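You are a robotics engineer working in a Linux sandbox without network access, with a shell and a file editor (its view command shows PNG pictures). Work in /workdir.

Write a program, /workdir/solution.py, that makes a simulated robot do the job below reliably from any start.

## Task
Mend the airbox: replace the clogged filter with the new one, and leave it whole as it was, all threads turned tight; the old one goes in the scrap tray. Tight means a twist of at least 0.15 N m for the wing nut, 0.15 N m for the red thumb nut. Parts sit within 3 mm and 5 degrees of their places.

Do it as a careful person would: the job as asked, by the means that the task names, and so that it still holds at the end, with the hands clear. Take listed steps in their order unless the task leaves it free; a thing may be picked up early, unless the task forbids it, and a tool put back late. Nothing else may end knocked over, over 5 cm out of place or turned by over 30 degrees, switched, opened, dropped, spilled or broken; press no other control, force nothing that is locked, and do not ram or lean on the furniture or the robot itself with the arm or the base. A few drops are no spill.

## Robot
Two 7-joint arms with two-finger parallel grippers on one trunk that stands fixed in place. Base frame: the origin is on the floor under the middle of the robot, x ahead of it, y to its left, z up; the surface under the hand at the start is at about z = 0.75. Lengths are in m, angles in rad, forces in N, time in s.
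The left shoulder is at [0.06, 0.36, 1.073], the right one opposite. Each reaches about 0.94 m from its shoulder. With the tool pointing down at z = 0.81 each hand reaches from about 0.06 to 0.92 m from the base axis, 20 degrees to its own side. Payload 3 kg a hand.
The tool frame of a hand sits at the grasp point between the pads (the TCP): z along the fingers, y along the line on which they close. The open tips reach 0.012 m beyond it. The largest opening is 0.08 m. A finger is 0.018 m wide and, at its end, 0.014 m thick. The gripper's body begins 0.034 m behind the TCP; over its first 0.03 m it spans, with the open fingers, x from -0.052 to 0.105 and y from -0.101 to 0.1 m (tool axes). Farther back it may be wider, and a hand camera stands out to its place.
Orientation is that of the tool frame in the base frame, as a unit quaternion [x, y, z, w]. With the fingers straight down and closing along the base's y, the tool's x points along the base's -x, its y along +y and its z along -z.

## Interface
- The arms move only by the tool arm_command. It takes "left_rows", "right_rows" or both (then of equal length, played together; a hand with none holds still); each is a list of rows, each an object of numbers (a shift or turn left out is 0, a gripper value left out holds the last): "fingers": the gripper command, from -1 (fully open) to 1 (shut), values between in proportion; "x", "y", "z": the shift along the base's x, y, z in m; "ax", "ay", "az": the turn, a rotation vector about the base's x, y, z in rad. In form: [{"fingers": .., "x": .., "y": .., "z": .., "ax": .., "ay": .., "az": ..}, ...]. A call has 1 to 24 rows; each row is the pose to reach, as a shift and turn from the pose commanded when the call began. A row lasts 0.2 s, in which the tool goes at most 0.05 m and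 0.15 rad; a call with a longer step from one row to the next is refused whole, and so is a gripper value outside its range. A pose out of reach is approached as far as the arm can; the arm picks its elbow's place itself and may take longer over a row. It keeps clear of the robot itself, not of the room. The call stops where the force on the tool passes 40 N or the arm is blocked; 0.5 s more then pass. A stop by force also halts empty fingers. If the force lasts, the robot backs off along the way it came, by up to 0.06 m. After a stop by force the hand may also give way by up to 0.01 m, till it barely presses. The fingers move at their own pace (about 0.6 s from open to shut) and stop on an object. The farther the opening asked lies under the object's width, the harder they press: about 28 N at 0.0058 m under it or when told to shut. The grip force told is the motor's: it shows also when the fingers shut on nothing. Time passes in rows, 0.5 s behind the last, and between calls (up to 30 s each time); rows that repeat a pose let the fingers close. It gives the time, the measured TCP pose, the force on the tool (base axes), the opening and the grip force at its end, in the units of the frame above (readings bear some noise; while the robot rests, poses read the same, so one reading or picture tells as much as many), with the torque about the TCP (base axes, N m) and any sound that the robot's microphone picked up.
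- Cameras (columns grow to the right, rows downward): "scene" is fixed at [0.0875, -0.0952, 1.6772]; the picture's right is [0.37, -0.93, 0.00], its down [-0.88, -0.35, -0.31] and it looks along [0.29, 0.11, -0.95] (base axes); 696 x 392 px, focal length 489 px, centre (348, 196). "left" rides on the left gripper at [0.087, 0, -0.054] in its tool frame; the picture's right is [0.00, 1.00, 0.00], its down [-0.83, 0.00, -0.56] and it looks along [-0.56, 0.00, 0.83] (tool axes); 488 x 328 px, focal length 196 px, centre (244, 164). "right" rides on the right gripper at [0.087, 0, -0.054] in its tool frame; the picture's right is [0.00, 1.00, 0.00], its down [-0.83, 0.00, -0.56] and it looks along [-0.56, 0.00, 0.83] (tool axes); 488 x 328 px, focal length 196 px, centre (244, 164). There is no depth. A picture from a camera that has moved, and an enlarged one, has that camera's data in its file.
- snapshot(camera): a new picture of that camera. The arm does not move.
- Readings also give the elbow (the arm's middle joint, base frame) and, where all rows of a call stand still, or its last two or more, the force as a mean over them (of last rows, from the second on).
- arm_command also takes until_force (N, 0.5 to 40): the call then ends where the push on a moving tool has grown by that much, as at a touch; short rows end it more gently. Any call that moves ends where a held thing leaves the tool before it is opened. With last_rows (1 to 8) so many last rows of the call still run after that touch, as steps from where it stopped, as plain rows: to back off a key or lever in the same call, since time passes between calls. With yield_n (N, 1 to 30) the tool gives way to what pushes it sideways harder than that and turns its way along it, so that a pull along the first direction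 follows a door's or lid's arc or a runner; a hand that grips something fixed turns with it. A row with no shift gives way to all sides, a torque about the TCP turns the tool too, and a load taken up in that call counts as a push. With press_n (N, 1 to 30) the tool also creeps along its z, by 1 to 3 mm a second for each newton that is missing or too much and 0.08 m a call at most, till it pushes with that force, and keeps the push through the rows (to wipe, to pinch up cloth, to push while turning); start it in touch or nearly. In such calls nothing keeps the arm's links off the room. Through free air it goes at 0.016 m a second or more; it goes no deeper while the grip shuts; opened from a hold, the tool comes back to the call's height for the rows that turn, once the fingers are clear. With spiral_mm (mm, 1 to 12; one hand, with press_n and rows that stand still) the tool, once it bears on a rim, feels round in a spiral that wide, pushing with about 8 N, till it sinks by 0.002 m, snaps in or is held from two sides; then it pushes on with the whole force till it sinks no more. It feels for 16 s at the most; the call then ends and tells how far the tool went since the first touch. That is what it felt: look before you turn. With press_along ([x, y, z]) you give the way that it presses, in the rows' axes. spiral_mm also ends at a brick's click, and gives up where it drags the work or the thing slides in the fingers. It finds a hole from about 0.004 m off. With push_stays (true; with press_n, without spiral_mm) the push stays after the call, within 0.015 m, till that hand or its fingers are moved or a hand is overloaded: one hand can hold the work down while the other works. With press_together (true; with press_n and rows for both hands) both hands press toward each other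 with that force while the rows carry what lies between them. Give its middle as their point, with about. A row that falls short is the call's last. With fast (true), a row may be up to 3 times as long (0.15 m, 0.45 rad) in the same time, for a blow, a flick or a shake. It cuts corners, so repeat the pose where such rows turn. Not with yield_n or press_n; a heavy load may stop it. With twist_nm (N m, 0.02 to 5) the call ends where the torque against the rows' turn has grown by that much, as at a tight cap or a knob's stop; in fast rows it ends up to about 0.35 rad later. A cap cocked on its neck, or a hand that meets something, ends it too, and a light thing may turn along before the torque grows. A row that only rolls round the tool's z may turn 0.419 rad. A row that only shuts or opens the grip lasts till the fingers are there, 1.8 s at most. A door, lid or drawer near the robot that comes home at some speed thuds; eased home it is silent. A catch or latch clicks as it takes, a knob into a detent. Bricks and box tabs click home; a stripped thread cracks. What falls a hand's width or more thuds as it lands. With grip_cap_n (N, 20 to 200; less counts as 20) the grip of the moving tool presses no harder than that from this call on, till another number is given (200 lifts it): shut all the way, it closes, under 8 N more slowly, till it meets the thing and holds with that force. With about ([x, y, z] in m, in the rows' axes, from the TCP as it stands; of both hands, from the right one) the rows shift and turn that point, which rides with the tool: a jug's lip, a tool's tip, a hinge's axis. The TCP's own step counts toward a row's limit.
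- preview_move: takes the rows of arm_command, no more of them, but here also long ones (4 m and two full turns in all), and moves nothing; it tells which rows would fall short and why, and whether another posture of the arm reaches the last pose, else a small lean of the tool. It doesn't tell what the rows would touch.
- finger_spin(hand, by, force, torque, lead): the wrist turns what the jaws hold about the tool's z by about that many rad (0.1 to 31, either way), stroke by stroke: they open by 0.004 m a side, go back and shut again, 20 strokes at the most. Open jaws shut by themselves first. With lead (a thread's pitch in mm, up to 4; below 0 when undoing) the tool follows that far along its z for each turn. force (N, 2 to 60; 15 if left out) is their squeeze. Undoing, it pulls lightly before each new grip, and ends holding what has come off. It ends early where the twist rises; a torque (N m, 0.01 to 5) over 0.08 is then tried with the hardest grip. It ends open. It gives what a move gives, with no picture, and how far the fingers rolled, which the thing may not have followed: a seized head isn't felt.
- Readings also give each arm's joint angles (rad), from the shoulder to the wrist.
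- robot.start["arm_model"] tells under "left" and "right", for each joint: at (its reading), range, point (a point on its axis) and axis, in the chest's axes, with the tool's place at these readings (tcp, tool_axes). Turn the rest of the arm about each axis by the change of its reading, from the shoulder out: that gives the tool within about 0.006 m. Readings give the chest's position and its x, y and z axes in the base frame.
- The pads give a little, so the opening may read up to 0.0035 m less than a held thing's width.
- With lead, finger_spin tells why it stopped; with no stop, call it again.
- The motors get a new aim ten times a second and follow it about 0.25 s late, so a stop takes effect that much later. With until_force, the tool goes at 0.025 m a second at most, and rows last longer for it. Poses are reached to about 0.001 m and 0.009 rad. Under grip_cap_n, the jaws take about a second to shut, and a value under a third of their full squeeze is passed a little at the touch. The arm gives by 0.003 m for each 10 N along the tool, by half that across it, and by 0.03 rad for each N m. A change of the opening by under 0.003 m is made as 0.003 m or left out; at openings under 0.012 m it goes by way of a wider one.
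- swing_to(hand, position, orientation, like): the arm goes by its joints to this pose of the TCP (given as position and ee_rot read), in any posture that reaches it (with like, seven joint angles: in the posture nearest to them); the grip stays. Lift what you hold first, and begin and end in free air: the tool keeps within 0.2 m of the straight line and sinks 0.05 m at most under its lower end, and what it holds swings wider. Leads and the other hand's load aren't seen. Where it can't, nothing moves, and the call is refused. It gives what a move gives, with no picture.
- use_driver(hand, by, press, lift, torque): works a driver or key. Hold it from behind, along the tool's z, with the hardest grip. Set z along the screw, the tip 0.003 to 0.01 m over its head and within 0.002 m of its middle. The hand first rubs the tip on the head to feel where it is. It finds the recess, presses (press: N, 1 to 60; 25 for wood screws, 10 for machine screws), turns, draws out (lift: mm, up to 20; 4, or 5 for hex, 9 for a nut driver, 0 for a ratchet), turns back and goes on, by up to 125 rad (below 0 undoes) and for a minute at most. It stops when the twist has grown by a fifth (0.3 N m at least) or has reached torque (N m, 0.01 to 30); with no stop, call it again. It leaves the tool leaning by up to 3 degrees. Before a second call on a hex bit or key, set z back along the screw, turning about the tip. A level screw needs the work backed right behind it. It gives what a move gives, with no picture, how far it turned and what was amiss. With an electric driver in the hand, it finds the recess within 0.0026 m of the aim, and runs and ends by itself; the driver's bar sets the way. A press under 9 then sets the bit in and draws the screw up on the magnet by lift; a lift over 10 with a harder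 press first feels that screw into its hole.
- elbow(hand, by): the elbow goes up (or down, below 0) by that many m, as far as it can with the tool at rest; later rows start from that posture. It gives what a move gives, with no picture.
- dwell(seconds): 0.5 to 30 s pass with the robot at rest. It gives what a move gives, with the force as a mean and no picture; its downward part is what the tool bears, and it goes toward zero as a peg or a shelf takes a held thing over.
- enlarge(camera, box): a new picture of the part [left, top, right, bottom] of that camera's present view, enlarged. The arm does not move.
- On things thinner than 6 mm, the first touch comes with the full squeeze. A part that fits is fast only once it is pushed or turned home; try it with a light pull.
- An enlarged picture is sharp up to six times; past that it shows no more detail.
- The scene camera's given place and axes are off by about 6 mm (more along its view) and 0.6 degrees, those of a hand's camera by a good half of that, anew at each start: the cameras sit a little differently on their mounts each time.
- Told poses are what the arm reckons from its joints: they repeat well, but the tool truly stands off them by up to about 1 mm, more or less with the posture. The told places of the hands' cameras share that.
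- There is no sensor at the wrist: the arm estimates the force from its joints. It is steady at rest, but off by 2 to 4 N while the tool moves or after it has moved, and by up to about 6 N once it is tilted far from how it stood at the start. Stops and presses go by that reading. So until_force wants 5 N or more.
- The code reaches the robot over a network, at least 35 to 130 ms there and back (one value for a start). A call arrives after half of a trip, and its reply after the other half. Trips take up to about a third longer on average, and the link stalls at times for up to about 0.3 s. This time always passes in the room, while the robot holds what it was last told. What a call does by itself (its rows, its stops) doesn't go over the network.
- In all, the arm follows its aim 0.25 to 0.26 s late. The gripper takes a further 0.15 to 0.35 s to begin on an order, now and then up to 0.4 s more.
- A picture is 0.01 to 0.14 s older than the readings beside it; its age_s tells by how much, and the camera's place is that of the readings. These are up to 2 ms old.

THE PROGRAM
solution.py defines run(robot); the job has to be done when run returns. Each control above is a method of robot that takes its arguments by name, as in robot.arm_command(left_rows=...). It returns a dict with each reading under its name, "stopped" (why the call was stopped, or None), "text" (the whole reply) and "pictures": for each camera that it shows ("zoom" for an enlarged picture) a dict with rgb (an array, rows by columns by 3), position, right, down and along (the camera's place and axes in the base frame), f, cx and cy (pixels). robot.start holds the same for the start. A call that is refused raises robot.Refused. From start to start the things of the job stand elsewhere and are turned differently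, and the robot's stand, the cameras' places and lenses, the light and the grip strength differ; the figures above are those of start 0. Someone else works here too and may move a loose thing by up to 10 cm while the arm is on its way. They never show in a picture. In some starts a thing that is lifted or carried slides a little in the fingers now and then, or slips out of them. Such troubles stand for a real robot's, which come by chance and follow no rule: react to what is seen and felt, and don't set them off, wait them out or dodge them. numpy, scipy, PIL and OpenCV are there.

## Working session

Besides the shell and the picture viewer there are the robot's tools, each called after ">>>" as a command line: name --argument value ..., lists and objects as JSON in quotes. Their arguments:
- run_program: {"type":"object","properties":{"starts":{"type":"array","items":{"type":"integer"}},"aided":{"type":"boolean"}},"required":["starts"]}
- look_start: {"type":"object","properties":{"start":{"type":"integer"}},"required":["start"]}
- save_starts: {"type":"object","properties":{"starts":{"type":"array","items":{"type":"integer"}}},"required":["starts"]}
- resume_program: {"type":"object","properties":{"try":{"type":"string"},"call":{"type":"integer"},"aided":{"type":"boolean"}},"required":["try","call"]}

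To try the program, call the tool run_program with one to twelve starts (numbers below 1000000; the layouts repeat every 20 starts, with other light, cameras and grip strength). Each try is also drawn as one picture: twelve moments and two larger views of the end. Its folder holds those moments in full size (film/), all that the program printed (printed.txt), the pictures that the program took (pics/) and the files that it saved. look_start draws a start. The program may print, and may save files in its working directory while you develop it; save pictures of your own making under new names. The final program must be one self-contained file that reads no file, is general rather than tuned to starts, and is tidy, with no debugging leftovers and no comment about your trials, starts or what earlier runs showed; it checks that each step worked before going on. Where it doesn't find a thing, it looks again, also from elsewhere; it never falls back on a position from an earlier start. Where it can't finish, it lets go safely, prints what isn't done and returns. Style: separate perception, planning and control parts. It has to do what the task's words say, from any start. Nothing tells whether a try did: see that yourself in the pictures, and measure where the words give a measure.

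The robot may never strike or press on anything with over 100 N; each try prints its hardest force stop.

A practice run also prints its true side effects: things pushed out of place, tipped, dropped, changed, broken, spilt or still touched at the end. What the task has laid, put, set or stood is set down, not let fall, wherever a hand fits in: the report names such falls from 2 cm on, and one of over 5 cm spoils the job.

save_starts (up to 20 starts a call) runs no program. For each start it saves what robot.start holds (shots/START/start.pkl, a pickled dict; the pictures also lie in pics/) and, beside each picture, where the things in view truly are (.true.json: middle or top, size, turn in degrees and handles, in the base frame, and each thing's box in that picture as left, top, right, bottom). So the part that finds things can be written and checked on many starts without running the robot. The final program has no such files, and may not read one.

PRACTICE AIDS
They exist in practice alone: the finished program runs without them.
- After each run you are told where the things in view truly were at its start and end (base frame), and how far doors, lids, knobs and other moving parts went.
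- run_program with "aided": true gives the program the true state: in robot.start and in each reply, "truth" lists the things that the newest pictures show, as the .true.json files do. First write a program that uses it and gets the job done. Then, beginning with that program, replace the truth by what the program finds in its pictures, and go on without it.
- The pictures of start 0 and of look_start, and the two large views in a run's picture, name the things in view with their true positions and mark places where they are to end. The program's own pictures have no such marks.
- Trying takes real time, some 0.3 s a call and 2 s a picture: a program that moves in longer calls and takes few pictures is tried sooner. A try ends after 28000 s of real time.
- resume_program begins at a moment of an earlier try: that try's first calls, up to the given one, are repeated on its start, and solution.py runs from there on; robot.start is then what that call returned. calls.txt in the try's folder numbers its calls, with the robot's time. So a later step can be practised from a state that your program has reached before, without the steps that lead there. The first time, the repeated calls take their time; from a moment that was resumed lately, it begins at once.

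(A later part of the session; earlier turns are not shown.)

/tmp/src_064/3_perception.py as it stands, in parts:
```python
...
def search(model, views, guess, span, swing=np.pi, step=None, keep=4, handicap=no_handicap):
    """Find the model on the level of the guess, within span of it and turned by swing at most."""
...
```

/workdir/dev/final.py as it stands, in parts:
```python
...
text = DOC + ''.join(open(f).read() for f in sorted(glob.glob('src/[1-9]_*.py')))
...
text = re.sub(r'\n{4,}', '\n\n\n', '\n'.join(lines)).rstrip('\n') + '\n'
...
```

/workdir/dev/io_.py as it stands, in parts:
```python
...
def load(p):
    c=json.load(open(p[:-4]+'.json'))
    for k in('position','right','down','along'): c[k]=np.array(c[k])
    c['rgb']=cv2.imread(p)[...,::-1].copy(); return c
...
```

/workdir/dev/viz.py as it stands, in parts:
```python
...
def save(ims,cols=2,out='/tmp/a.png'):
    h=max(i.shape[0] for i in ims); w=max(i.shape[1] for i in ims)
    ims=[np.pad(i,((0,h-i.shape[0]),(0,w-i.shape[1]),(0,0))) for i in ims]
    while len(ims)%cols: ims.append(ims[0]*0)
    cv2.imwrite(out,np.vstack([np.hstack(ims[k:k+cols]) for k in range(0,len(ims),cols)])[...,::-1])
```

```bash
cd /workdir && sed -n 1,330p src/4_planning.py
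```

```text
# ----------------------------------------------------------------------------
# Planning. A place of the hand is (x, y, z, yaw, pitch).
# ----------------------------------------------------------------------------

SHOULDER = np.array([0.06, -0.36])  # the right one
MIRROR = {"right": np.ones(5), "left": np.array([1, -1, 1, -1, 1])}  # takes that arm's places to the right arm's, and back
WRIST = 0.207  # behind the TCP
REACH = (0.275, 0.79)  # of the wrist from the shoulder, seen from above
CHEST = 0.225  # how far the wrist stays ahead of the trunk's middle, and from the other shoulder
EASY_REACH = (0.335, 0.75)
LAST_JOINT = (-3.45, 1.9)
LEANS = (-0.58, 0.88)  # the pitches at which the hand clears a flat top that its fingertips touch
CAMERA = np.array([0.087, 0, -0.054])  # in the tool frame
HOVER = 0.045
STEEP = 0.8  # the tilt beyond which a part can only stand on the bench or on the housing's floor
ON_SIDE = 1.59  # the tilt at which a nut that is let go stays squarely on its side, from where it is stood up most easily
OVERTURNING = 1.28  # the pitch at which the hand stands the plate on its rim to turn it over
POURING = (0.5, -1.95)  # the pitches at which the hand takes the housing and empties it
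GRIPS_TRIED = 16
FULL_OPENING = 0.08
ROUND_WALL = 0.024  # the opening with which the fingers go over a wall or the plate's edge
RESTS = {"right": (0.45, -0.3, 1.24, 0, 0), "left": (0.32, 0.58, 1.15, 0, 0)}  # where a hand waits
# The motorbike's crash bar, from the bench's front left corner; heights are over the bench.
CRASH_BAR = np.array([(0.45, -0.71, 0.195), (0.38, -0.745, 0.196), (0.335, -0.81, 0.22), (0.26, -0.86, 0.26),
                      (0.195, -0.91, 0.32), (0.167, -0.90, 0.41), (0.175, -0.886, 0.48), (0.217, -0.877, 0.53),
                      (0.29, -0.87, 0.555), (0.49, -0.85, 0.55)])
WORK_AREA = (0.6, -1.0)  # how far back and to the right of that corner the hand may go


class Thing:
    """Something on the bench, and where it was last seen. The hand keeps clear of its bulk."""

    def __init__(self, name, model, bulk=None):
        self.name, self.model, self.bulk = name, model, bulk or model.solids
        self.pose = None

    def distance(self, points, pose=None):
        local = (pose or self.pose).local(points)
        return np.min([solid.distance(local) for solid in self.bulk], axis=0)

    @property
    def middle(self):
        return self.pose.apply(self.model.middle)


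class Part(Thing):
    """A piece of the airbox, and its seat. With the TCP grip_z over its underside, the jaws go from ready to width.

    Let go at a tilt beyond topples, it may fall over.
    """

    def __init__(self, name, model, seat, grip_z, ready, width, flat_sided=False, topples=1.35):
        super().__init__(name, model)
        self.seat, self.grip_z, self.ready, self.width = seat, grip_z, ready, width
        self.flat_sided, self.topples = flat_sided, topples

    @property
    def small(self):
        """Does it fit between the fingers however it lies?"""
        return 2 * self.model.radius < self.ready

    @property
    def spread(self):
        """Is it held from inside?"""
        return self.ready < self.width

    @property
    def widths(self):
        """The openings between which the fingers may stand on it."""
        return (self.width - 0.0035, self.width + 0.0035) if self.spread else (0.001, self.ready - 0.004)

    def usual_hold(self):
        """Its pose in the tool frame when it is taken just right."""
        return Pose((0, 0, self.grip_z), DOWN)


class Slope:
    """The leaflet's leaning face, and all behind it."""

    @staticmethod
    def distance(q):
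        ahead = -0.818 * (q[..., 0] + 0.094) + 0.575 * q[..., 2]
        return corner_distance(np.stack([ahead, np.abs(q[..., 1]) - 0.21, q[..., 2] - 0.265], -1))


class World:
    """All that is known about the bench: what stands where, what is in the box and what is in the hand."""

    def __init__(self):
        self.corner = None
        studs = [Cylinder(0.005, 0, top, (0, y))
                 for y, top in ((-STUD_Y, SIDE_STUD_TOP), (0, MIDDLE_STUD_TOP), (STUD_Y, SIDE_STUD_TOP))]
        spouts = [Box((0, -0.02 * side, 0.012), (0.098 * side, -0.066 * side, 0.058)) for side in (-1, 1)]
        self.housing = Thing("housing", housing_model(), [Box((-0.072, -0.105, 0), (0.072, 0.105, RIM)), *spouts, *studs])
        self.tray = Thing("scrap tray", tray_model())
        self.leaflet = Thing("leaflet", leaflet_model(), [Slope()])
        self.cover = Part("cover", cover_model(), (0, 0, RIM), 0.02, 0.074, 0.054)
        self.thumb_nuts = [Part(f"{side} thumb nut", thumb_nut_model(), (0, y, 0.074), 0.016, 0.036, 0.023, topples=0.48)
                           for side, y in (("right", -STUD_Y), ("left", STUD_Y))]
        self.wing_nut = Part("wing nut", wing_nut_model(), (0, 0, 0.077), 0.0155, 0.046, 0.0333, flat_sided=True, topples=0.7)
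        self.plate = Part("end plate", plate_model(), (0, 0, 0.062), 0.017, 0.044, 0.0253)
        self.old_filter = Part("clogged filter", filter_model(), (0, 0, 0.004), 0.059, 0.011, 0.021)
        self.new_filter = Part("new filter", filter_model("yellow"), (0, 0, 0.004), 0.059, 0.011, 0.021)
        self.nuts = [*self.thumb_nuts, self.wing_nut]
        self.parts = [*self.nuts, self.cover, self.plate, self.old_filter, self.new_filter]
        self.inside = []
        self.held = self.hold = None
        self.side = "right"

    @property
    def shoulder(self):
        """Of the arm that is at work."""
        return SHOULDER * MIRROR[self.side][:2]

    def from_waiting_hand(self, points):
        """The distance of the points from the other arm's hand and wrist."""
        x, y, z = np.moveaxis(points - RESTS["left" if self.side == "right" else "right"][:3], -1, 0)
        return corner_distance(np.stack([np.hypot(x, y) - 0.13, -0.025 - z], -1))

    @property
    def box(self):
        """What tells the box's place: the cover while it is on, else the housing."""
        return self.cover if self.cover in self.inside else self.housing

    def obstacles(self, but=None):
        """(thing, pose) of all that stands somewhere."""
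        return [(thing, thing.pose) for thing in [self.housing, self.tray, self.leaflet] + self.parts
                if thing.pose is not None and thing is not but]

    def crash_bar(self):
        return self.corner.apply(np.vstack([np.linspace(a, b, 3) for a, b in zip(CRASH_BAR, CRASH_BAR[1:])]))

    def seat(self, part):
        return self.housing.pose * Pose(part.seat)

    def stud_tip(self, part):
        """The tip of the stud that the part goes onto; for the cover, the point between two of them."""
        side = part is self.cover or part in self.thumb_nuts
        return np.r_[self.seat(part).p[:2], BENCH + (SIDE_STUD_TOP if side else MIDDLE_STUD_TOP)]

    def on_its_stud(self, part):
        slack = 0.022 if part.spread else 0.004
        tip = self.stud_tip(part)
        return part.pose.tilt < 0.2 and np.linalg.norm((part.pose.p - tip)[:2]) < slack and part.pose.p[2] < tip[2]

    def in_tray(self, part):
        return np.abs(self.tray.pose.local(part.pose.p)).max() < 0.025

    def over_box(self, point):
        return bool((np.abs(self.housing.pose.local(point)[:2]) < (0.07, 0.105)).all())

    def first_hit(self, eye, target, but):
        """The first point from the eye to the target that lies on a thing, and that thing; else the target and None."""
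        points = np.linspace(eye, target, 150)
        touches = [(thing.distance(points, pose) < 0.002, thing) for thing, pose in self.obstacles(but)]
        k, thing = min(((touch.argmax(), thing) for touch, thing in touches if touch.any()),
                       key=lambda hit: hit[0], default=(-1, None))
        return points[k], thing

    def rests_in_line(self, eye, target, part):
        """Where on the line from the eye to the target, which is by the bench, the part's middle may have come to rest."""
        (hit, blocker), lift = self.first_hit(eye, target, part), part.model.middle
        if blocker:
            return [] if blocker is self.leaflet else [hit + (eye - hit) * lift[2] / (eye - hit)[2]]
        foot, support = self.first_hit(eye - lift, target - lift, part)
        return [target, foot + lift] if support and foot[2] > BENCH + 0.01 else [target]

    def top_near(self, point, radius, but):
        """The height of the tallest thing within the radius of the upright through the point."""
        return max([BENCH] + [pose.apply(thing.model.hull)[:, 2].max() for thing, pose in self.obstacles(but)
                              if thing is not self.leaflet
                              and np.linalg.norm((pose.p - point)[:2]) < radius + thing.model.radius])

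    def has_room_for(self, part, point):
        """Could the part's middle be at the point: on the bench, and in nothing but what it nests with?"""
        x, y, z = self.corner.local(point)
        nested = [self.housing] + self.inside * (part is self.cover)
        return -0.02 < x < WORK_AREA[0] and WORK_AREA[1] < y < 0.02 and z > -0.01 and all(
            thing.distance(point, pose) > 0 and np.linalg.norm(thing.middle - point) > 0.3 * thing.model.height
            for thing, pose in self.obstacles(part) if thing not in nested)

    def could_lie(self, part, pose):
        """Has the part room at the pose, with no wall or stud of the housing going through it?"""
        tops = self.housing.model.edges[0]
        uprights = (tops[:, None] - np.arange(0.006, 0.066, 0.003)[:, None] * UP).reshape(-1, 3)
        uprights = pose.local(self.housing.pose.apply(uprights)) * (1.15, 1.15, 1)
        pierced = all(part.model.solids[0].contains(uprights + slack * UP, 0.0).any() for slack in (-0.003, 0, 0.003))
        seated = np.linalg.norm((pose.p - self.stud_tip(part))[:2]) < 0.006 and pose.tilt < 0.2
        borne = pose.tilt < STEEP or abs(part.model.lowest(pose) - BENCH - 0.002) < 0.008
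        return (seated or part.small or borne and not pierced) and self.has_room_for(part, pose.apply(part.model.middle))

    def put_inside(self, part, pose=None):
        part.pose = pose or self.seat(part)
        self.inside.append(part)

    def update(self, thing, pose):
        """Note where a thing stands. The housing and the parts in it go together."""
        if thing is self.housing or thing is self.box:
            housing = Pose.level(*pose.p[:2], BENCH, self.housing.pose.yaw + wrap(pose.yaw - self.housing.pose.yaw, np.pi))
            for part in self.inside:
                part.pose = housing * self.housing.pose.inverse() * part.pose
            self.housing.pose = housing
        if thing is not self.housing:
            thing.pose = pose

    def found(self, part, pose):
        """Note how a part lies that was lost, taking it to have turned as little as may be.

        It counts as inside if it is on its stud.
        """
        if abs(wrap(pose.yaw - part.pose.yaw)) > np.pi / 2:
            pose = pose * Pose.level(0, 0, 0, np.pi)
        self.inside, part.pose = [other for other in self.inside if other is not part], pose
        if self.on_its_stud(part):
            self.put_inside(part, Pose.level(*pose.p, pose.yaw))

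    def take(self, part, hold):
        """The part is in the fingers from now on, at the pose hold in the tool frame."""
        self.held, self.hold, part.pose = part, hold, None
        if part in self.inside:
            self.inside.remove(part)


def hand_at(place):
    return hand_pose(place[:3], *place[3:])


def hand_axes(places):
    return Rotation.from_euler("ZY", places[..., 3:]).as_matrix() @ DOWN


def raised(places, height):
    return np.asarray(places, float) + (0, 0, height, 0, 0)


def backed(places, distance):
    """The places moved back along the fingers."""
    return np.concatenate([places[..., :3] - distance * hand_axes(places)[..., 2], places[..., 3:]], -1)


def tip_depth(pitch):
    """How far the fingertips reach under the TCP."""
    return 0.012 * np.cos(pitch) + 0.009 * np.abs(np.sin(pitch))


def upright_pitch(hold):
    """The hand's pitch at which a part in that hold stands upright."""
    axis = DOWN @ hold.R[:, 2]
    return -np.arctan2(axis[0], axis[2])


def gripped(part, hold):
    """The hold once the fingers have centred the part and, unless it lay far askew, squared it to themselves."""
    if abs(hold.R[1, 2]) > 0.45:
        return hold.moved(hold.apply(part.model.middle) * (0, -1, 0))
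    upright = turn((0, np.arctan2(-hold.R[0, 2], -hold.R[2, 2]), 0)) @ DOWN
    roll = Pose(R=upright.T @ hold.R).yaw if part.model.symmetry else 0.0
    axes = upright @ turn((roll - wrap(roll, np.pi / 2) * part.flat_sided) * UP)
    return Pose(hold.apply(part.grip_z * UP) * (1, 0, 1) - axes @ (part.grip_z * UP), axes)


def fit_for_stud(part, hold):
    """Does a hand that stands about upright and square hold the part as it has to go into the box?"""
    twist = wrap((Pose(R=DOWN) * hold).yaw, np.pi) if part.model.symmetry else 0.0
    return abs(upright_pitch(hold)) < 0.26 and abs(twist) < 0.35


def hand_balls(opening, load=None, hold=None):
    """Balls (tool frame: x, y, z, radius) that fill the hand, the wrist and the points of a load."""
    balls = [(x, side * (opening / 2 + out), z, radius) for side in (-1, 1) for x in (-0.003, 0.003)
             for out, z, radius in ((0.007, 0.005, 0.0075), (0.01, -0.008, 0.01), (0.016, -0.022, 0.012))]
    across = (-0.1, -0.066, -0.033, 0, 0.033, 0.066, 0.1)
    balls += [(x, y, z, 0.0) for y in across
              for x, z in ((-0.033, -0.034), (0, -0.034), (0.033, -0.034), (-0.053, -0.048), (-0.053, -0.085), (0.04, -0.085))]
    balls += [(x, y, z, 0.0) for y in (-0.022, 0.022)
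              for x, z in ((0.062, -0.039), (0.09, -0.044), (0.105, -0.058), (0.105, -0.085))]
    balls += [(0, 0, z, radius) for z, radius in ((-0.14, 0.085), (-0.2, 0.07), (-0.26, 0.075), (-0.33, 0.075))]
    if load is not None:
        low, high = load.model.hull.min(0), load.model.hull.max(0)
        xs, ys = (np.linspace(a, b, int((b - a) / 0.025) + 2) for a, b in zip(low[:2], high[:2]))
        points = np.array([(x, y, 0) for x in xs for y in ys])
        points[:, :2] *= np.minimum(1, load.model.radius / (np.linalg.norm(points, axis=1) + 1e-9))[:, None]
        balls += [(*p, 0.0) for p in (hold or load.usual_hold()).apply(points)]
    return np.array(balls)


def within_reach(world, places):
    """Can the arm stand at each place without stretching out, folding up, flipping its wrist or rolling to a limit?"""
    places = places * MIRROR[world.side]
    wrists, fingers = backed(places, WRIST)[:, :2], hand_axes(places)[:, :2, 2]
    way = wrists - SHOULDER
    radius = np.linalg.norm(way, axis=1)
    outward = (fingers * way).sum(1) / radius
    leftward = (fingers[:, 1] * way[:, 0] - fingers[:, 0] * way[:, 1]) / radius
    bend = 0.15 + 1.3 * (radius - REACH[0]) - outward
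    roll = np.arctan2(way[:, 1], way[:, 0]) - places[:, 3]
    rolls = np.array([roll, roll - np.arctan2(leftward, bend)])
    from_body = np.minimum(wrists[:, 0], np.linalg.norm(wrists - SHOULDER * (1, -1), axis=1))
    return ((radius > REACH[0]) & (radius < REACH[1]) & (bend > 0) & (from_body > CHEST)
            & (rolls.min(0) > LAST_JOINT[0]) & (rolls.max(0) < LAST_JOINT[1]))


def cramp(world, places):
    """How much nearer to the shoulder the wrist is at each place than the arm likes; a leaning hand needs more room."""
    radius = np.linalg.norm(backed(places, WRIST)[:, :2] - world.shoulder, axis=1)
    return np.maximum(0.33 + 0.15 * np.abs(places[:, 4]) - radius, 0)


def strain(places):
    """How far each place lies outside the right hand's easy reach."""
    radius = np.linalg.norm(places[:, :2] - SHOULDER, axis=1)
    return np.abs(radius - np.clip(radius, *EASY_REACH))


def clearance(world, obstacles, balls, places):
    """The least gap between the hand at each place and anything that it must not touch; -1 out of reach."""
    gaps = np.full(len(places), -1.0)
    reached = within_reach(world, places) if len(places) else []
    if not np.any(reached):
        return gaps
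    points = places[reached, None, :3] + balls[:, :3] @ hand_axes(places[reached]).transpose(0, 2, 1)
    body = balls[:, 2] < -0.03
    x, y, z = np.moveaxis(world.corner.local(points), -1, 0)
    near = np.min([np.where(body, 3 * z, 1.0), WORK_AREA[0] - x, y - WORK_AREA[1], world.from_waiting_hand(points)], axis=0)
    for thing, pose in obstacles:
        close = np.linalg.norm(places[reached, :2] - pose.p[:2], axis=1) < thing.model.radius + 0.22
        near[close] = np.minimum(near[close], thing.distance(points[close], pose))
    near[:, body] = np.minimum(near[:, body], cKDTree(world.crash_bar()).query(points[:, body])[0] - 0.026)
    gaps[reached] = (near - balls[:, 3]).min(1)
    return gaps
```

```bash
cd /workdir && sed -n 330,701p src/4_planning.py
```

```text
    return gaps


def least_clearance(world, obstacles, balls, stages):
    """For each of several ways, the least clearance at its stages; stages[k] holds the k-th place of every way."""
    gaps = clearance(world, obstacles, balls, stages[0])
    for places in stages[1:]:
        free = gaps > 0
        gaps[free] = np.minimum(gaps[free], clearance(world, obstacles, balls, places[free]))
    return gaps


def along(corners):
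    """Close-set places on the lines through the corners."""
    return np.vstack([np.linspace(a, b, int(max(np.linalg.norm((b - a)[:3]) / 0.012, np.abs(b - a)[3:].max() / 0.12)) + 2)
                      for a, b in zip(corners, corners[1:])])


def route(world, obstacles, balls, start, goal, margin=0.015):
    """Places from start to goal, as low as is safe: up, across and down. None if there is no way."""
    start, goal = np.array(start, float), np.array(goal, float)
    across = np.array([start[1] - goal[1], goal[0] - start[0], 0, 0, 0])
    across /= np.linalg.norm(across) + 1e-9
    heights = np.arange(max(start[2], goal[2]), max(start[2], goal[2], BENCH + 0.27) + 0.001, 0.012)
    for end in (start, goal):
        gaps = clearance(world, obstacles, balls, np.array([np.r_[end[:2], z, end[3:]] for z in heights]).reshape(-1, 5))
        blocked = (gaps < 0) & (np.cumsum(gaps >= 0) > 0 if end is start else True)
        heights = heights[np.cumsum(blocked) == 0]
    leaning = abs(start[4]) + abs(goal[4]) > 0.15 or abs(start[3] - goal[3]) > 1
    options = [(z + 0.7 * abs(bend) + 0.03 * abs(turned - 0.5), z, bend, turned) for z in heights
               for bend in (0, -0.04, 0.04, -0.08, 0.08, -0.14, 0.14) for turned in ((0.5, 0, 1) if leaning else (0.5,))]
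    best = (-np.inf, None)
    for _, z, bend, turned in sorted(options):
        middle = np.r_[((start + goal) / 2 + bend * across)[:3], (start + turned * (goal - start))[3:]]
        corners = [np.r_[c[:2], z, c[3:]] for c in ([start, goal] if bend == 0 and turned == 0.5 else [start, middle, goal])]
        gap = clearance(world, obstacles, balls, along(corners)[1:]).min()
        if gap >= margin:
            return corners + [goal]
        best = max(best, (gap - 0.001 * abs(bend) - 0.001 * z, corners + [goal]), key=lambda b: b[0])
    return best[1] if best[0] > 0.001 else None


def free_air(world):
    """A high place before the box at which the upper arm leans well back."""
    way = world.housing.pose.p[:2] - world.shoulder
    return np.r_[world.shoulder + 0.39 * way / np.linalg.norm(way), BENCH + 0.24, 0, 0]


def grip_place(part, point, yaw, pitch):
    """The hand's place at the point, with the fingertips clear of what the part lies on."""
    return np.r_[point[:2], max(point[2], part.model.lowest(part.pose) + tip_depth(pitch) + 0.001), yaw, pitch]


def grip_yaws(part):
    """The yaws at which the fingers close square to the part's axis and suit its shape."""
    x, y, axis = part.pose.R.T
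    if part.flat_sided:
        lines = [v for v in (y, x) if abs(v[2]) < 0.72]
    elif np.hypot(*axis[:2]) > 0.15:
        lines = [np.cross(UP, axis)]
    else:
        return part.pose.yaw + np.arange(-36, 37) * np.pi / 12
    return [np.arctan2(-v[0], v[1]) + k * np.pi for v in lines for k in range(-1, 3)]


PITCHES = {0.0, -0.2, 0.2, -0.4, 0.4, 0.6, 0.75, *LEANS, -0.8, 1.1, 1.3}


def purchase(nut, place):
    """How well the pads cover the nut's flanks (0 to 1)."""
    flank = hand_at(place).local(nut.pose.apply(np.linspace(0.004, 0.015, 6)[:, None] * UP))
    return np.clip(np.minimum(0.012 - flank[:, 2], 0.009 - np.abs(flank[:, 0])) / 0.003, 0, 1).mean()


def square_grips(world, part):
    """Hand places square to the part, and their costs.

    Best is a grip that holds the part upright under an upright hand; next best one from which it can be stood up.
    """
    options, fallen = [], part.small and part.pose.tilt > part.topples
    for yaw in grip_yaws(part):
        axis = turn(-yaw * UP) @ part.pose.R[:, 2]
        tilt = np.arctan2(axis[0], axis[2])
        twist = abs(wrap(yaw - part.pose.yaw, 2 * np.pi if part is world.cover else np.pi)) * bool(part.model.symmetry)
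        for pitch in PITCHES | {round(float(np.clip(tilt, -0.8, 1.3)), 2)}:
            lean = wrap(pitch - tilt)
            left_over = abs(lean - np.clip(lean, *LEANS))
            if abs(lean) < 0.3 if part.spread else left_over < 1e-6 or part.small:
                cost = 0.3 * abs(lean) + left_over + 0.5 * (left_over > part.topples) + 0.1 * (twist > 0.1) + 0.02 * twist
                for deeper in (0, 0.003, 0.006, 0.009) if fallen else [0]:
                    place = grip_place(part, part.pose.apply((part.grip_z - deeper) * UP), yaw, pitch)
                    options.append((place, cost + (25 * deeper + 2 * max(0.6 - purchase(part, place), 0) if fallen else 0)))
    return options


def any_grips(world, part):
    """Hand places that take a nut anyhow, even by a pinch with the tips, to fetch it into the open; and their costs."""
    return [(grip_place(part, hand_pose(part.middle, yaw, pitch).apply((aside, 0, -short)), yaw, pitch),
             0.1 * abs(pitch) + 15 * (abs(aside) + short))
            for yaw, pitch, aside, short in product(np.arange(-15, 31) * np.pi / 18, PITCHES,
                                                    (0, -0.005, 0.005), (0, 0.004, 0.008))
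            if part.small]


def clear_grips(world, part, kind, obstacles):
    """Those grips of that kind that the hand has room for, as (cost, place, clearance)."""
    if not (options := kind(world, part)):
        return []
    places, costs = (np.array(column) for column in zip(*options))
    gaps = least_clearance(world, obstacles, hand_balls(part.ready),
                           [raised(places, 0.002), backed(places, 0.025), backed(places, HOVER)])
    if part.small:  # nothing else may come between the fingers
        gaps[clearance(world, obstacles, hand_balls(0.012), raised(places, 0.002)) < 0] = -1
    costs += (0.002 * np.abs(places[:, 3]) - np.minimum(gaps, 0.03) + 30 * np.maximum(0.006 - gaps, 0)
              + 2 * cramp(world, places))
    return [grip for grip in zip(costs, places, gaps) if grip[2] > 0.001]


def plan_grips(world, part, failed=(), without=None):
    """The hand's places for taking the part, with their clearances, best first; as if the thing named were not there."""
    if part in world.inside:
        bearing = np.arctan2(*(part.pose.p[:2] - SHOULDER)[::-1])
        yaw = bearing + wrap(part.pose.yaw - bearing, np.pi) if part.flat_sided else world.housing.pose.yaw
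        return [(grip_place(part, part.pose.apply(part.grip_z * UP), yaw, 0.0), 0.0)]
    obstacles = [(thing, pose) for thing, pose in world.obstacles(but=part) if thing is not without]
    grips = []
    for rank, kind in enumerate((square_grips, any_grips)):
        grips += [(cost + 3 * rank + 2 * sum(np.abs(place - other)[3:].max() < 0.15 for other in failed), place, gap)
                  for cost, place, gap in clear_grips(world, part, kind, obstacles)]
        if len(grips) > len(failed) + 1:
            break
    return [(place, gap) for _, place, gap in sorted(grips, key=lambda grip: grip[0])]


def can_get_at(world, part):
    """Has the hand a grip on the part, and a way to it?"""
    return part in world.inside or any(
        route(world, world.obstacles(), hand_balls(part.ready), free_air(world), backed(grip, HOVER))
        for grip, _ in plan_grips(world, part)[:GRIPS_TRIED])


def plan_rim_grip(world, plate):
    """How to take the plate that stands on its boss: by its rim, just short of where that is too wide for the jaws.

    Only a leaning hand can then swing it past the upright; an upright one fetches it into the open.
    Gives the place from which the hand slides in level, and the grip; or None.
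    """
    yaws = np.arange(-9, 19) * np.pi / 9
    ahead = np.c_[np.cos(yaws), np.sin(yaws), np.zeros((len(yaws), 3))]
    for pitch, short in ((LEANS[0], 0.021), (0.0, 0.017)):
        grips = np.array([(*plate.pose.p + 0.002 * UP, yaw, pitch) for yaw in yaws]) - short * ahead
        starts = grips - 0.015 * ahead
        gaps = least_clearance(world, world.obstacles(but=plate), hand_balls(FULL_OPENING),
                               [grips, starts, backed(starts, HOVER)])
        best = np.argmax(np.minimum(gaps, 0.012) - 0.002 * np.abs(yaws) - 0.2 * cramp(world, grips) - (gaps < 0.001))
        if gaps[best] > 0.001:
            return starts[best], grips[best]
    return None


def in_the_way(world, part):
    """The loose part whose removal would give the hand most room at this one, or None."""
    room = {other: max((gap for _, gap in plan_grips(world, part, without=other)), default=0) for other in world.parts
            if other is not part and other not in world.inside and can_get_at(world, other)}
    return max((other for other in room if room[other] > 0), key=room.get, default=None)


def lies_aside(world, part, avoid):
    """Does the part lie on the bare bench, outside the circles (point, radius) to avoid? Only a nut need not lie flat."""
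    return ((part.small or part.pose.tilt < 0.05) and abs(part.model.lowest(part.pose) - BENCH) < 0.003
            and not world.over_box(part.middle) and np.abs(world.tray.pose.local(part.middle)).max() > 0.06
            and all(np.linalg.norm((part.middle - point)[:2]) > radius - 0.02 for point, radius in avoid))


def setting_place(part, hold, point, yaw, leans=LEANS):
    """The hand's place that sets the held part on the point, as upright as that range of the hand's pitch allows."""
    pitch = np.clip(upright_pitch(hold), *leans)
    pitch *= abs(pitch) > 0.025
    pose = hand_pose((0, 0, 0), yaw, pitch) * hold
    return np.r_[point[:2] - pose.p[:2], point[2] + max(-part.model.lowest(pose), tip_depth(pitch)), yaw, pitch]


def setting_leans(part, hold):
    """The ranges of the hand's pitch to try for setting the held part down, each of which gives another pitch."""
    upright = upright_pitch(hold)
    if not part.small and abs(upright) > 2:
        return [(OVERTURNING, OVERTURNING) if 0 < upright < OVERTURNING + part.topples else (0, 0)]
    on_side = upright - np.copysign(ON_SIDE, upright)
    ranges = [np.multiply(LEANS, share) for share in (0, 0.5, 0.75, 1)]
    ranges += [(on_side, on_side)] * bool(part.small and abs(upright) > 1 and LEANS[0] < on_side < LEANS[1])
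    return list({round(np.clip(upright, *leans), 1): leans for leans in ranges}.values())


def later_cost(world, part, attitude, obstacles, places):
    """What it costs later on to let the part go at each of the places; its attitude has the hand's yaw taken out.

    What stands wants room for an upright hand, and what falls over for one that leans far enough to stand it up.
    """
    tilt, heading = attitude.tilt, np.arctan2(attitude.R[1, 2], attitude.R[0, 2])
    if tilt < part.topples:
        wanted = [(wrap(attitude.yaw, np.pi) * bool(part.model.symmetry) + k * np.pi, 0, 0) for k in (-1, 0, 1)]
    elif part.small:
        wanted = [(heading + k * np.pi, share * LEANS[1 - k % 2], 1 - share) for k in range(-2, 3) for share in (1, 0.6)]
    else:
        wanted = [(0, LEANS[0], 0)]
    costs, swerve = np.ones(len(places)), np.array([0, 0, 0, 0.1, 0])
    for turned, pitch, cost in wanted:
        grips = places * (1, 1, 0, 1, 0) + (0, 0, BENCH + part.grip_z + 0.006, turned, pitch)
        gaps = least_clearance(world, obstacles, hand_balls(part.ready), [grips - swerve, grips + swerve, backed(grips, HOVER)])
        costs = np.minimum(costs, cost + np.interp(gaps, (0, 0.002, 0.012), (1, 0.3, 0)) + cramp(world, grips))
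    falling = np.interp(tilt / part.topples, (0, 1, 1.3), (0, 0.5, 1.5)) + 2 * max(tilt - 2, 0)
    return costs + falling - 0.4 * (abs(tilt - ON_SIDE) < 0.03)


def parking_places(world, part, hold, leans):
    """Hand places that would set the part on the bench, in or near the working hand's easy reach.

    Also gives the part's gaps to the bench's edges, and its attitude with the hand's yaw taken out.
    """
    height, _, pitch = setting_place(part, hold, np.zeros(3), 0.0, leans)[2:]
    attitude = hand_pose((0, 0, 0), 0, pitch) * hold
    places = np.array([(x, y, height, yaw) for x in np.arange(0.035, 0.38, 0.015) for y in np.arange(-0.9, -0.03, 0.015)
                       for yaw in np.arange(-3, 6, 0.5 if part is world.cover else 1) * np.pi / 6 * MIRROR[world.side][3]])
    c, s = np.abs(np.cos(places[:, 3] + attitude.yaw)), np.abs(np.sin(places[:, 3] + attitude.yaw))
    half_x, half_y = np.abs(part.model.hull[:, :2]).max(0)
    edge_gap = np.minimum(places[:, 0] - np.minimum(c * half_x + s * half_y, part.model.radius),
                          -places[:, 1] - np.minimum(s * half_x + c * half_y, part.model.radius))
    places = np.c_[world.corner.apply(places[:, :3]), places[:, 3] + world.corner.yaw, np.full(len(places), pitch)]
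    keep = (edge_gap > -0.005) & (strain(places) < 0.045) & within_reach(world, places)
    return places[keep], edge_gap[keep], attitude


def free_places(world, part, hold, obstacles, avoid, leans=LEANS):
    """Those of the parking places that are clear of the obstacles and of the circles to avoid, as (cost, place); best first."""
    places, edge_gap, attitude = parking_places(world, part, hold, leans)
    spots = np.c_[places[:, :2], np.full(len(places), BENCH + 0.002)]
    room = np.min([thing.distance(spots, pose) for thing, pose in obstacles], axis=0)
    keep = room > np.abs(part.model.hull[:, :2]).max(0).min() + 0.006
    keep &= np.abs(world.tray.pose.local(spots)).max(1) > 0.06
    for point, radius in avoid:
        keep &= np.linalg.norm(places[:, :2] - point[:2], axis=1) > radius
    places, edge_gap = places[keep], edge_gap[keep]
    gap = least_clearance(world, obstacles, hand_balls(part.ready, part, hold),
                          [raised(places, height) for height in (0.002, 0.055, 0.11)])
    places, edge_gap, gap = (column[gap > 0.006] for column in (places, edge_gap, gap))
    way = places[:, :2] - SHOULDER
    bar_gap = cKDTree(world.crash_bar()[:, :2]).query(places[:, :2])[0]
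    wanted_edge_gap = 0.02 if part is world.cover else 0.11 - part.model.radius
    cost = (0.4 * np.linalg.norm(places[:, :2] - world.housing.pose.p[:2], axis=1) + 400 * np.maximum(0.035 - gap, 0) ** 2
            + 40 * np.maximum(wanted_edge_gap - edge_gap, 0) ** 2 + 10 * np.maximum(0.2 - bar_gap, 0) ** 2
            + 0.015 * np.abs(wrap(places[:, 3] + attitude.yaw * (part is world.cover))) + 2 * cramp(world, places)
            + 0.2 * np.abs(places[:, 4] * np.cos(places[:, 3] - np.arctan2(way[:, 1], way[:, 0])))
            + np.interp(strain(places), (0, 0.005, 0.045), (0, 0.3, 0.7)))
    if abs(upright_pitch(hold)) > 0.05 or not fit_for_stud(part, hold):
        cost += later_cost(world, part, attitude, obstacles, places)
    return [(cost[k], places[k]) for k in np.argsort(cost)]


def first_with_way(world, part, hold, obstacles, options):
    """The first of the options (cost, place, ...) to whose place the laden hand has a way, or None."""
    balls = hand_balls(part.ready, part, hold)
    return next((option for option in options[:20]
                 if route(world, obstacles, balls, free_air(world), raised(option[1], HOVER))), None)


def plan_parking(world, avoid):
    """A free spot on the bench for the held part that leaves room for larger parts still to come.

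    It keeps out of the circles (point, radius) to avoid. What cannot be stood up is laid so that the next grip does it.
    Gives the point, and the hand's yaw and range of pitch there; or None.
    """
    part, hold, obstacles, options = world.held, world.hold, world.obstacles(), []
    for later in (world.cover, world.plate) * (world.new_filter not in world.inside):
        if later in world.inside and later.model.radius > part.model.radius:
            places = free_places(world, later, later.usual_hold(), obstacles, avoid)[::6]
            if best := first_with_way(world, later, later.usual_hold(), obstacles, places):
                obstacles.append((later, Pose.level(*best[1][:2], BENCH, best[1][3])))
    for leans in setting_leans(part, hold):
        options += [(*option, leans) for option in free_places(world, part, hold, obstacles, avoid, leans)]
    best = first_with_way(world, part, hold, obstacles, sorted(options, key=lambda option: option[0])[::6])
    return best and (np.r_[hand_at(best[1]).apply(hold.p)[:2], BENCH], best[1][3], best[2])


def plan_pinch(world, plate):
    """The grip on the top of the plate, which stands on edge, and the plate's hold once the pads have squared it; or None."""
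    axis = plate.pose.R[:, 2]
    front = np.r_[axis[:2], 0] / np.hypot(*axis[:2])
    top = plate.pose.apply(0.0013 * UP) + plate.model.radius * np.cross(axis, np.cross(UP, front))
    hollow = Thing("hollow housing", world.housing.model, world.housing.model.solids + world.housing.bulk[1:])
    obstacles = [(hollow if thing is world.housing else thing, pose) for thing, pose in world.obstacles(but=plate)]
    yaws = sorted(np.arctan2(-front[0], front[1]) + np.pi * np.arange(-1, 3), key=lambda yaw: abs(yaw - 0.6))
    for depth, aside, yaw in product((0.016, 0.012, 0.008, 0.005), (0.006, 0.009), yaws):
        grip = np.r_[top + aside * front + (0.012 - depth) * UP, yaw, 0]
        stages = [(ROUND_WALL, grip), (0.004, grip), (ROUND_WALL, raised(grip, HOVER))]
        if all(clearance(world, obstacles, hand_balls(opening), place[None])[0] > 0 for opening, place in stages):
            hanging = Pose(top + aside * front - plate.model.radius * UP, np.c_[-UP, np.cross(UP, front), front])
            return grip, hand_at(grip).inverse() * hanging
    return None


def plan_laying(world):
    """Where the pinched plate is stood on the bench, and where the open hand then goes to lay it on its back; or None."""
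    plate, hold, obstacles, options = world.held, world.hold, world.obstacles(), []
    for cost, place in free_places(world, plate, plate.usual_hold(), obstacles, ())[::4][:100]:
        hanging = hand_at(place) * hold
        front = hanging.R[:, 2]
        start = raised(place, BENCH - plate.model.lowest(hanging)) + np.r_[plate.model.radius * front, 0, 0]
        end = np.r_[place[:2] - 0.055 * front[:2], BENCH + 0.04, place[3:]]
        if clearance(world, obstacles, hand_balls(ROUND_WALL), along([start, end, raised(end, HOVER)])).min() > 0.01:
            options.append((cost, start, end))
    best = first_with_way(world, plate, hold, obstacles, options)
    return best and best[1:]


def plan_pouring(world):
    """How to empty the housing: held by a long wall, it is tipped over a free patch of the bench.

    The hand ends pointing across the arm, the only way in which it can lean that far.
    Gives the grip, the hand's places from there to the end of the tipping, and the point under the lower rim; or None.
    """
    housing, obstacles, options = world.housing, world.obstacles(but=world.housing), []
    hand = np.array([ball for ball in hand_balls(ROUND_WALL) if ball[2] > -WRIST - 0.06])  # the forearm bends off there
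    shell = np.vstack([np.linspace(solid.hull[:4], solid.hull[4:], 4).reshape(-1, 3) for solid in housing.bulk[:3]])
    x, y, across = np.array(list(product(np.arange(0.08, 0.36, 0.03), np.arange(-0.8, -0.08, 0.03), (1.15, 1.45, 1.75)))).T
    points = world.corner.apply(np.c_[x, y, np.full(len(x), 0.002)])
    yaws = np.arctan2(*(points[:, :2] - SHOULDER).T[::-1]) + across
    room = np.min([thing.distance(points, pose) for thing, pose in world.obstacles()]
                  + [x - 0.06, -y - 0.06, cKDTree(world.crash_bar()[:, :2]).query(points[:, :2])[0] - 0.12], axis=0)
    points, yaws, room = points[room > 0.02], yaws[room > 0.02], room[room > 0.02]
    for side, lift in product((-1, 1), (0.1, 0.125, 0.15, 0.175)):
        grip = np.r_[housing.pose.apply((side * 0.068, 0, RIM - 0.006)), housing.pose.yaw + np.pi / 2, POURING[0]]
        hold = hand_at(grip).inverse() * housing.pose
        laden = np.vstack([hand, np.c_[hold.apply(shell), np.zeros(len(shell))]])
        tipped = np.c_[points, yaws, np.full(len(yaws), POURING[1])]
        tipped[:, :3] -= hand_axes(tipped) @ hold.apply((0, -0.105, RIM))
        tipped[:, 2] = grip[2] + lift
        cost = lift + 0.1 * np.linalg.norm(points - housing.pose.p, axis=1) - np.minimum(room, 0.12) + 2 * cramp(world, tipped)
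        clear = least_clearance(world, obstacles, laden, [tipped + (0, 0, 0, 0, back) for back in (0, 1, 2)]) > 0.01
        for k in [k for k in np.argsort(cost) if clear[k]][:30]:
            way = [raised(grip, lift), np.r_[tipped[k, :4], POURING[0]], tipped[k]]
            gaps = np.r_[clearance(world, obstacles, hand, grip[None]), clearance(world, obstacles, laden, along(way))]
            if gaps.min() > 0.005:
                options.append((cost[k], grip, way, points[k]))
                break
    return min(options, key=lambda option: option[0])[1:] if options else None


def plan_lookouts(world, thing, point, heights, axis):
    """Clear hand places from which the camera looks down on the point, and at a face with that axis; well apart, best first."""
    stands = np.array(list(product(np.arange(-3, 7) * np.pi / 6, heights, (0.2, 0.5, 0.85))))
    yaw, height, slant = stands.T
    beyond = CAMERA[0] - slant * (height - CAMERA[2])
    places = np.c_[point + np.c_[beyond * np.cos(yaw), beyond * np.sin(yaw), height], yaw, 0 * yaw]
    gaps = clearance(world, world.obstacles(), hand_balls(0.05), places)
    eyes = places[:, :3] + hand_axes(places) @ CAMERA
    hidden = np.array([np.linalg.norm(world.first_hit(eye, point, thing)[0] - point) for eye in eyes])
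    facing = (eyes - point) @ axis / np.linalg.norm(eyes - point, axis=1)
    cost = (height / 2 + 0.06 * np.abs(slant - 0.5) + 0.01 * np.abs(yaw) - 2 * np.minimum(gaps, 0.03)
            + 3 * hidden + 2 * cramp(world, places) + 0.5 * np.maximum(0.55 - facing, 0))
    chosen = []
    for k in np.argsort(cost):
        if gaps[k] > 0.012 and all(np.linalg.norm((eyes[k] - eyes[j])[:2]) > 0.7 * heights[0] for j in chosen):
            chosen.append(k)
    return list(places[chosen])


def plan_search(world, thing):
    """The points at which to seek a lost thing, and in how many views: its last place, then all over the bench."""
    last = np.r_[thing.pose.p[:2], BENCH + 0.02]
    middles = world.corner.apply([(x, y, 0.02) for x in (0.08, 0.28) for y in (-0.08, -0.3, -0.52, -0.74)])
    return [(last, 3)] + [(middle, 1 if thing.model.tint else 3)
                          for middle in sorted(middles, key=lambda m: np.linalg.norm(m - last))]
```

```bash
cd /workdir && sed -n 165,222p runs/065_start168/calls.txt | awk '{printf "%s@%s:%s  ", $1,$2,$4} END {print ""}'; python3 - <<'E'
import glob, json, re
from PIL import Image, ImageDraw
fs = sorted(glob.glob('runs/065_start168/pics/*_right.png'), key=lambda f:int(re.search(r'(\d+)_right',f)[1]))[-12:]
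S = Image.new('RGB',(488*3,328*4))
for k,f in enumerate(fs):
    im=Image.open(f).convert('RGB'); j=json.load(open(f[:-3]+'json'))
    ImageDraw.Draw(im).text((3,3), f.split('/')[-1]+' '+str([round(v,3) for v in j['position']]), fill=(255,255,0))
    S.paste(im,(488*(k%3),328*(k//3)))
S.save('/tmp/a.png')
E
```

```text
165@303.0:arm_command  166@304.1:arm_command  167@305.4:arm_command  168@308.0:arm_command  169@309.1:arm_command  170@309.2:snapshot  171@309.2:enlarge  172@310.8:arm_command  173@311.6:arm_command  174@312.5:arm_command  175@313.3:arm_command  176@314.6:arm_command  177@316.0:arm_command  178@317.9:arm_command  179@319.1:arm_command  180@320.2:arm_command  181@321.4:arm_command  182@322.5:arm_command  183@323.7:arm_command  184@324.8:arm_command  185@326.2:arm_command  186@327.0:elbow  187@328.2:arm_command  188@329.0:elbow  189@329.1:snapshot  190@329.1:enlarge  191@331.2:arm_command  192@332.1:elbow  193@333.2:arm_command  194@333.9:arm_command  195@335.5:arm_command  196@336.8:arm_command  197@339.5:arm_command  198@340.7:arm_command  199@341.9:arm_command  200@343.0:arm_command  201@344.1:arm_command  202@345.3:arm_command  203@346.4:arm_command  204@347.6:arm_command  205@348.6:arm_command  206@349.5:arm_command  207@349.6:snapshot  208@349.6:enlarge  209@351.3:arm_command  210@352.0:arm_command  211@353.0:arm_command  212@353.8:arm_command  213@355.1:arm_command  214@356.4:arm_command  215@358.4:arm_command  216@359.6:arm_command  217@360.7:arm_command  218@361.9:arm_command  219@363.0:arm_command  220@364.2:arm_command  221@365.3:arm_command  222@366.5:arm_command  
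```

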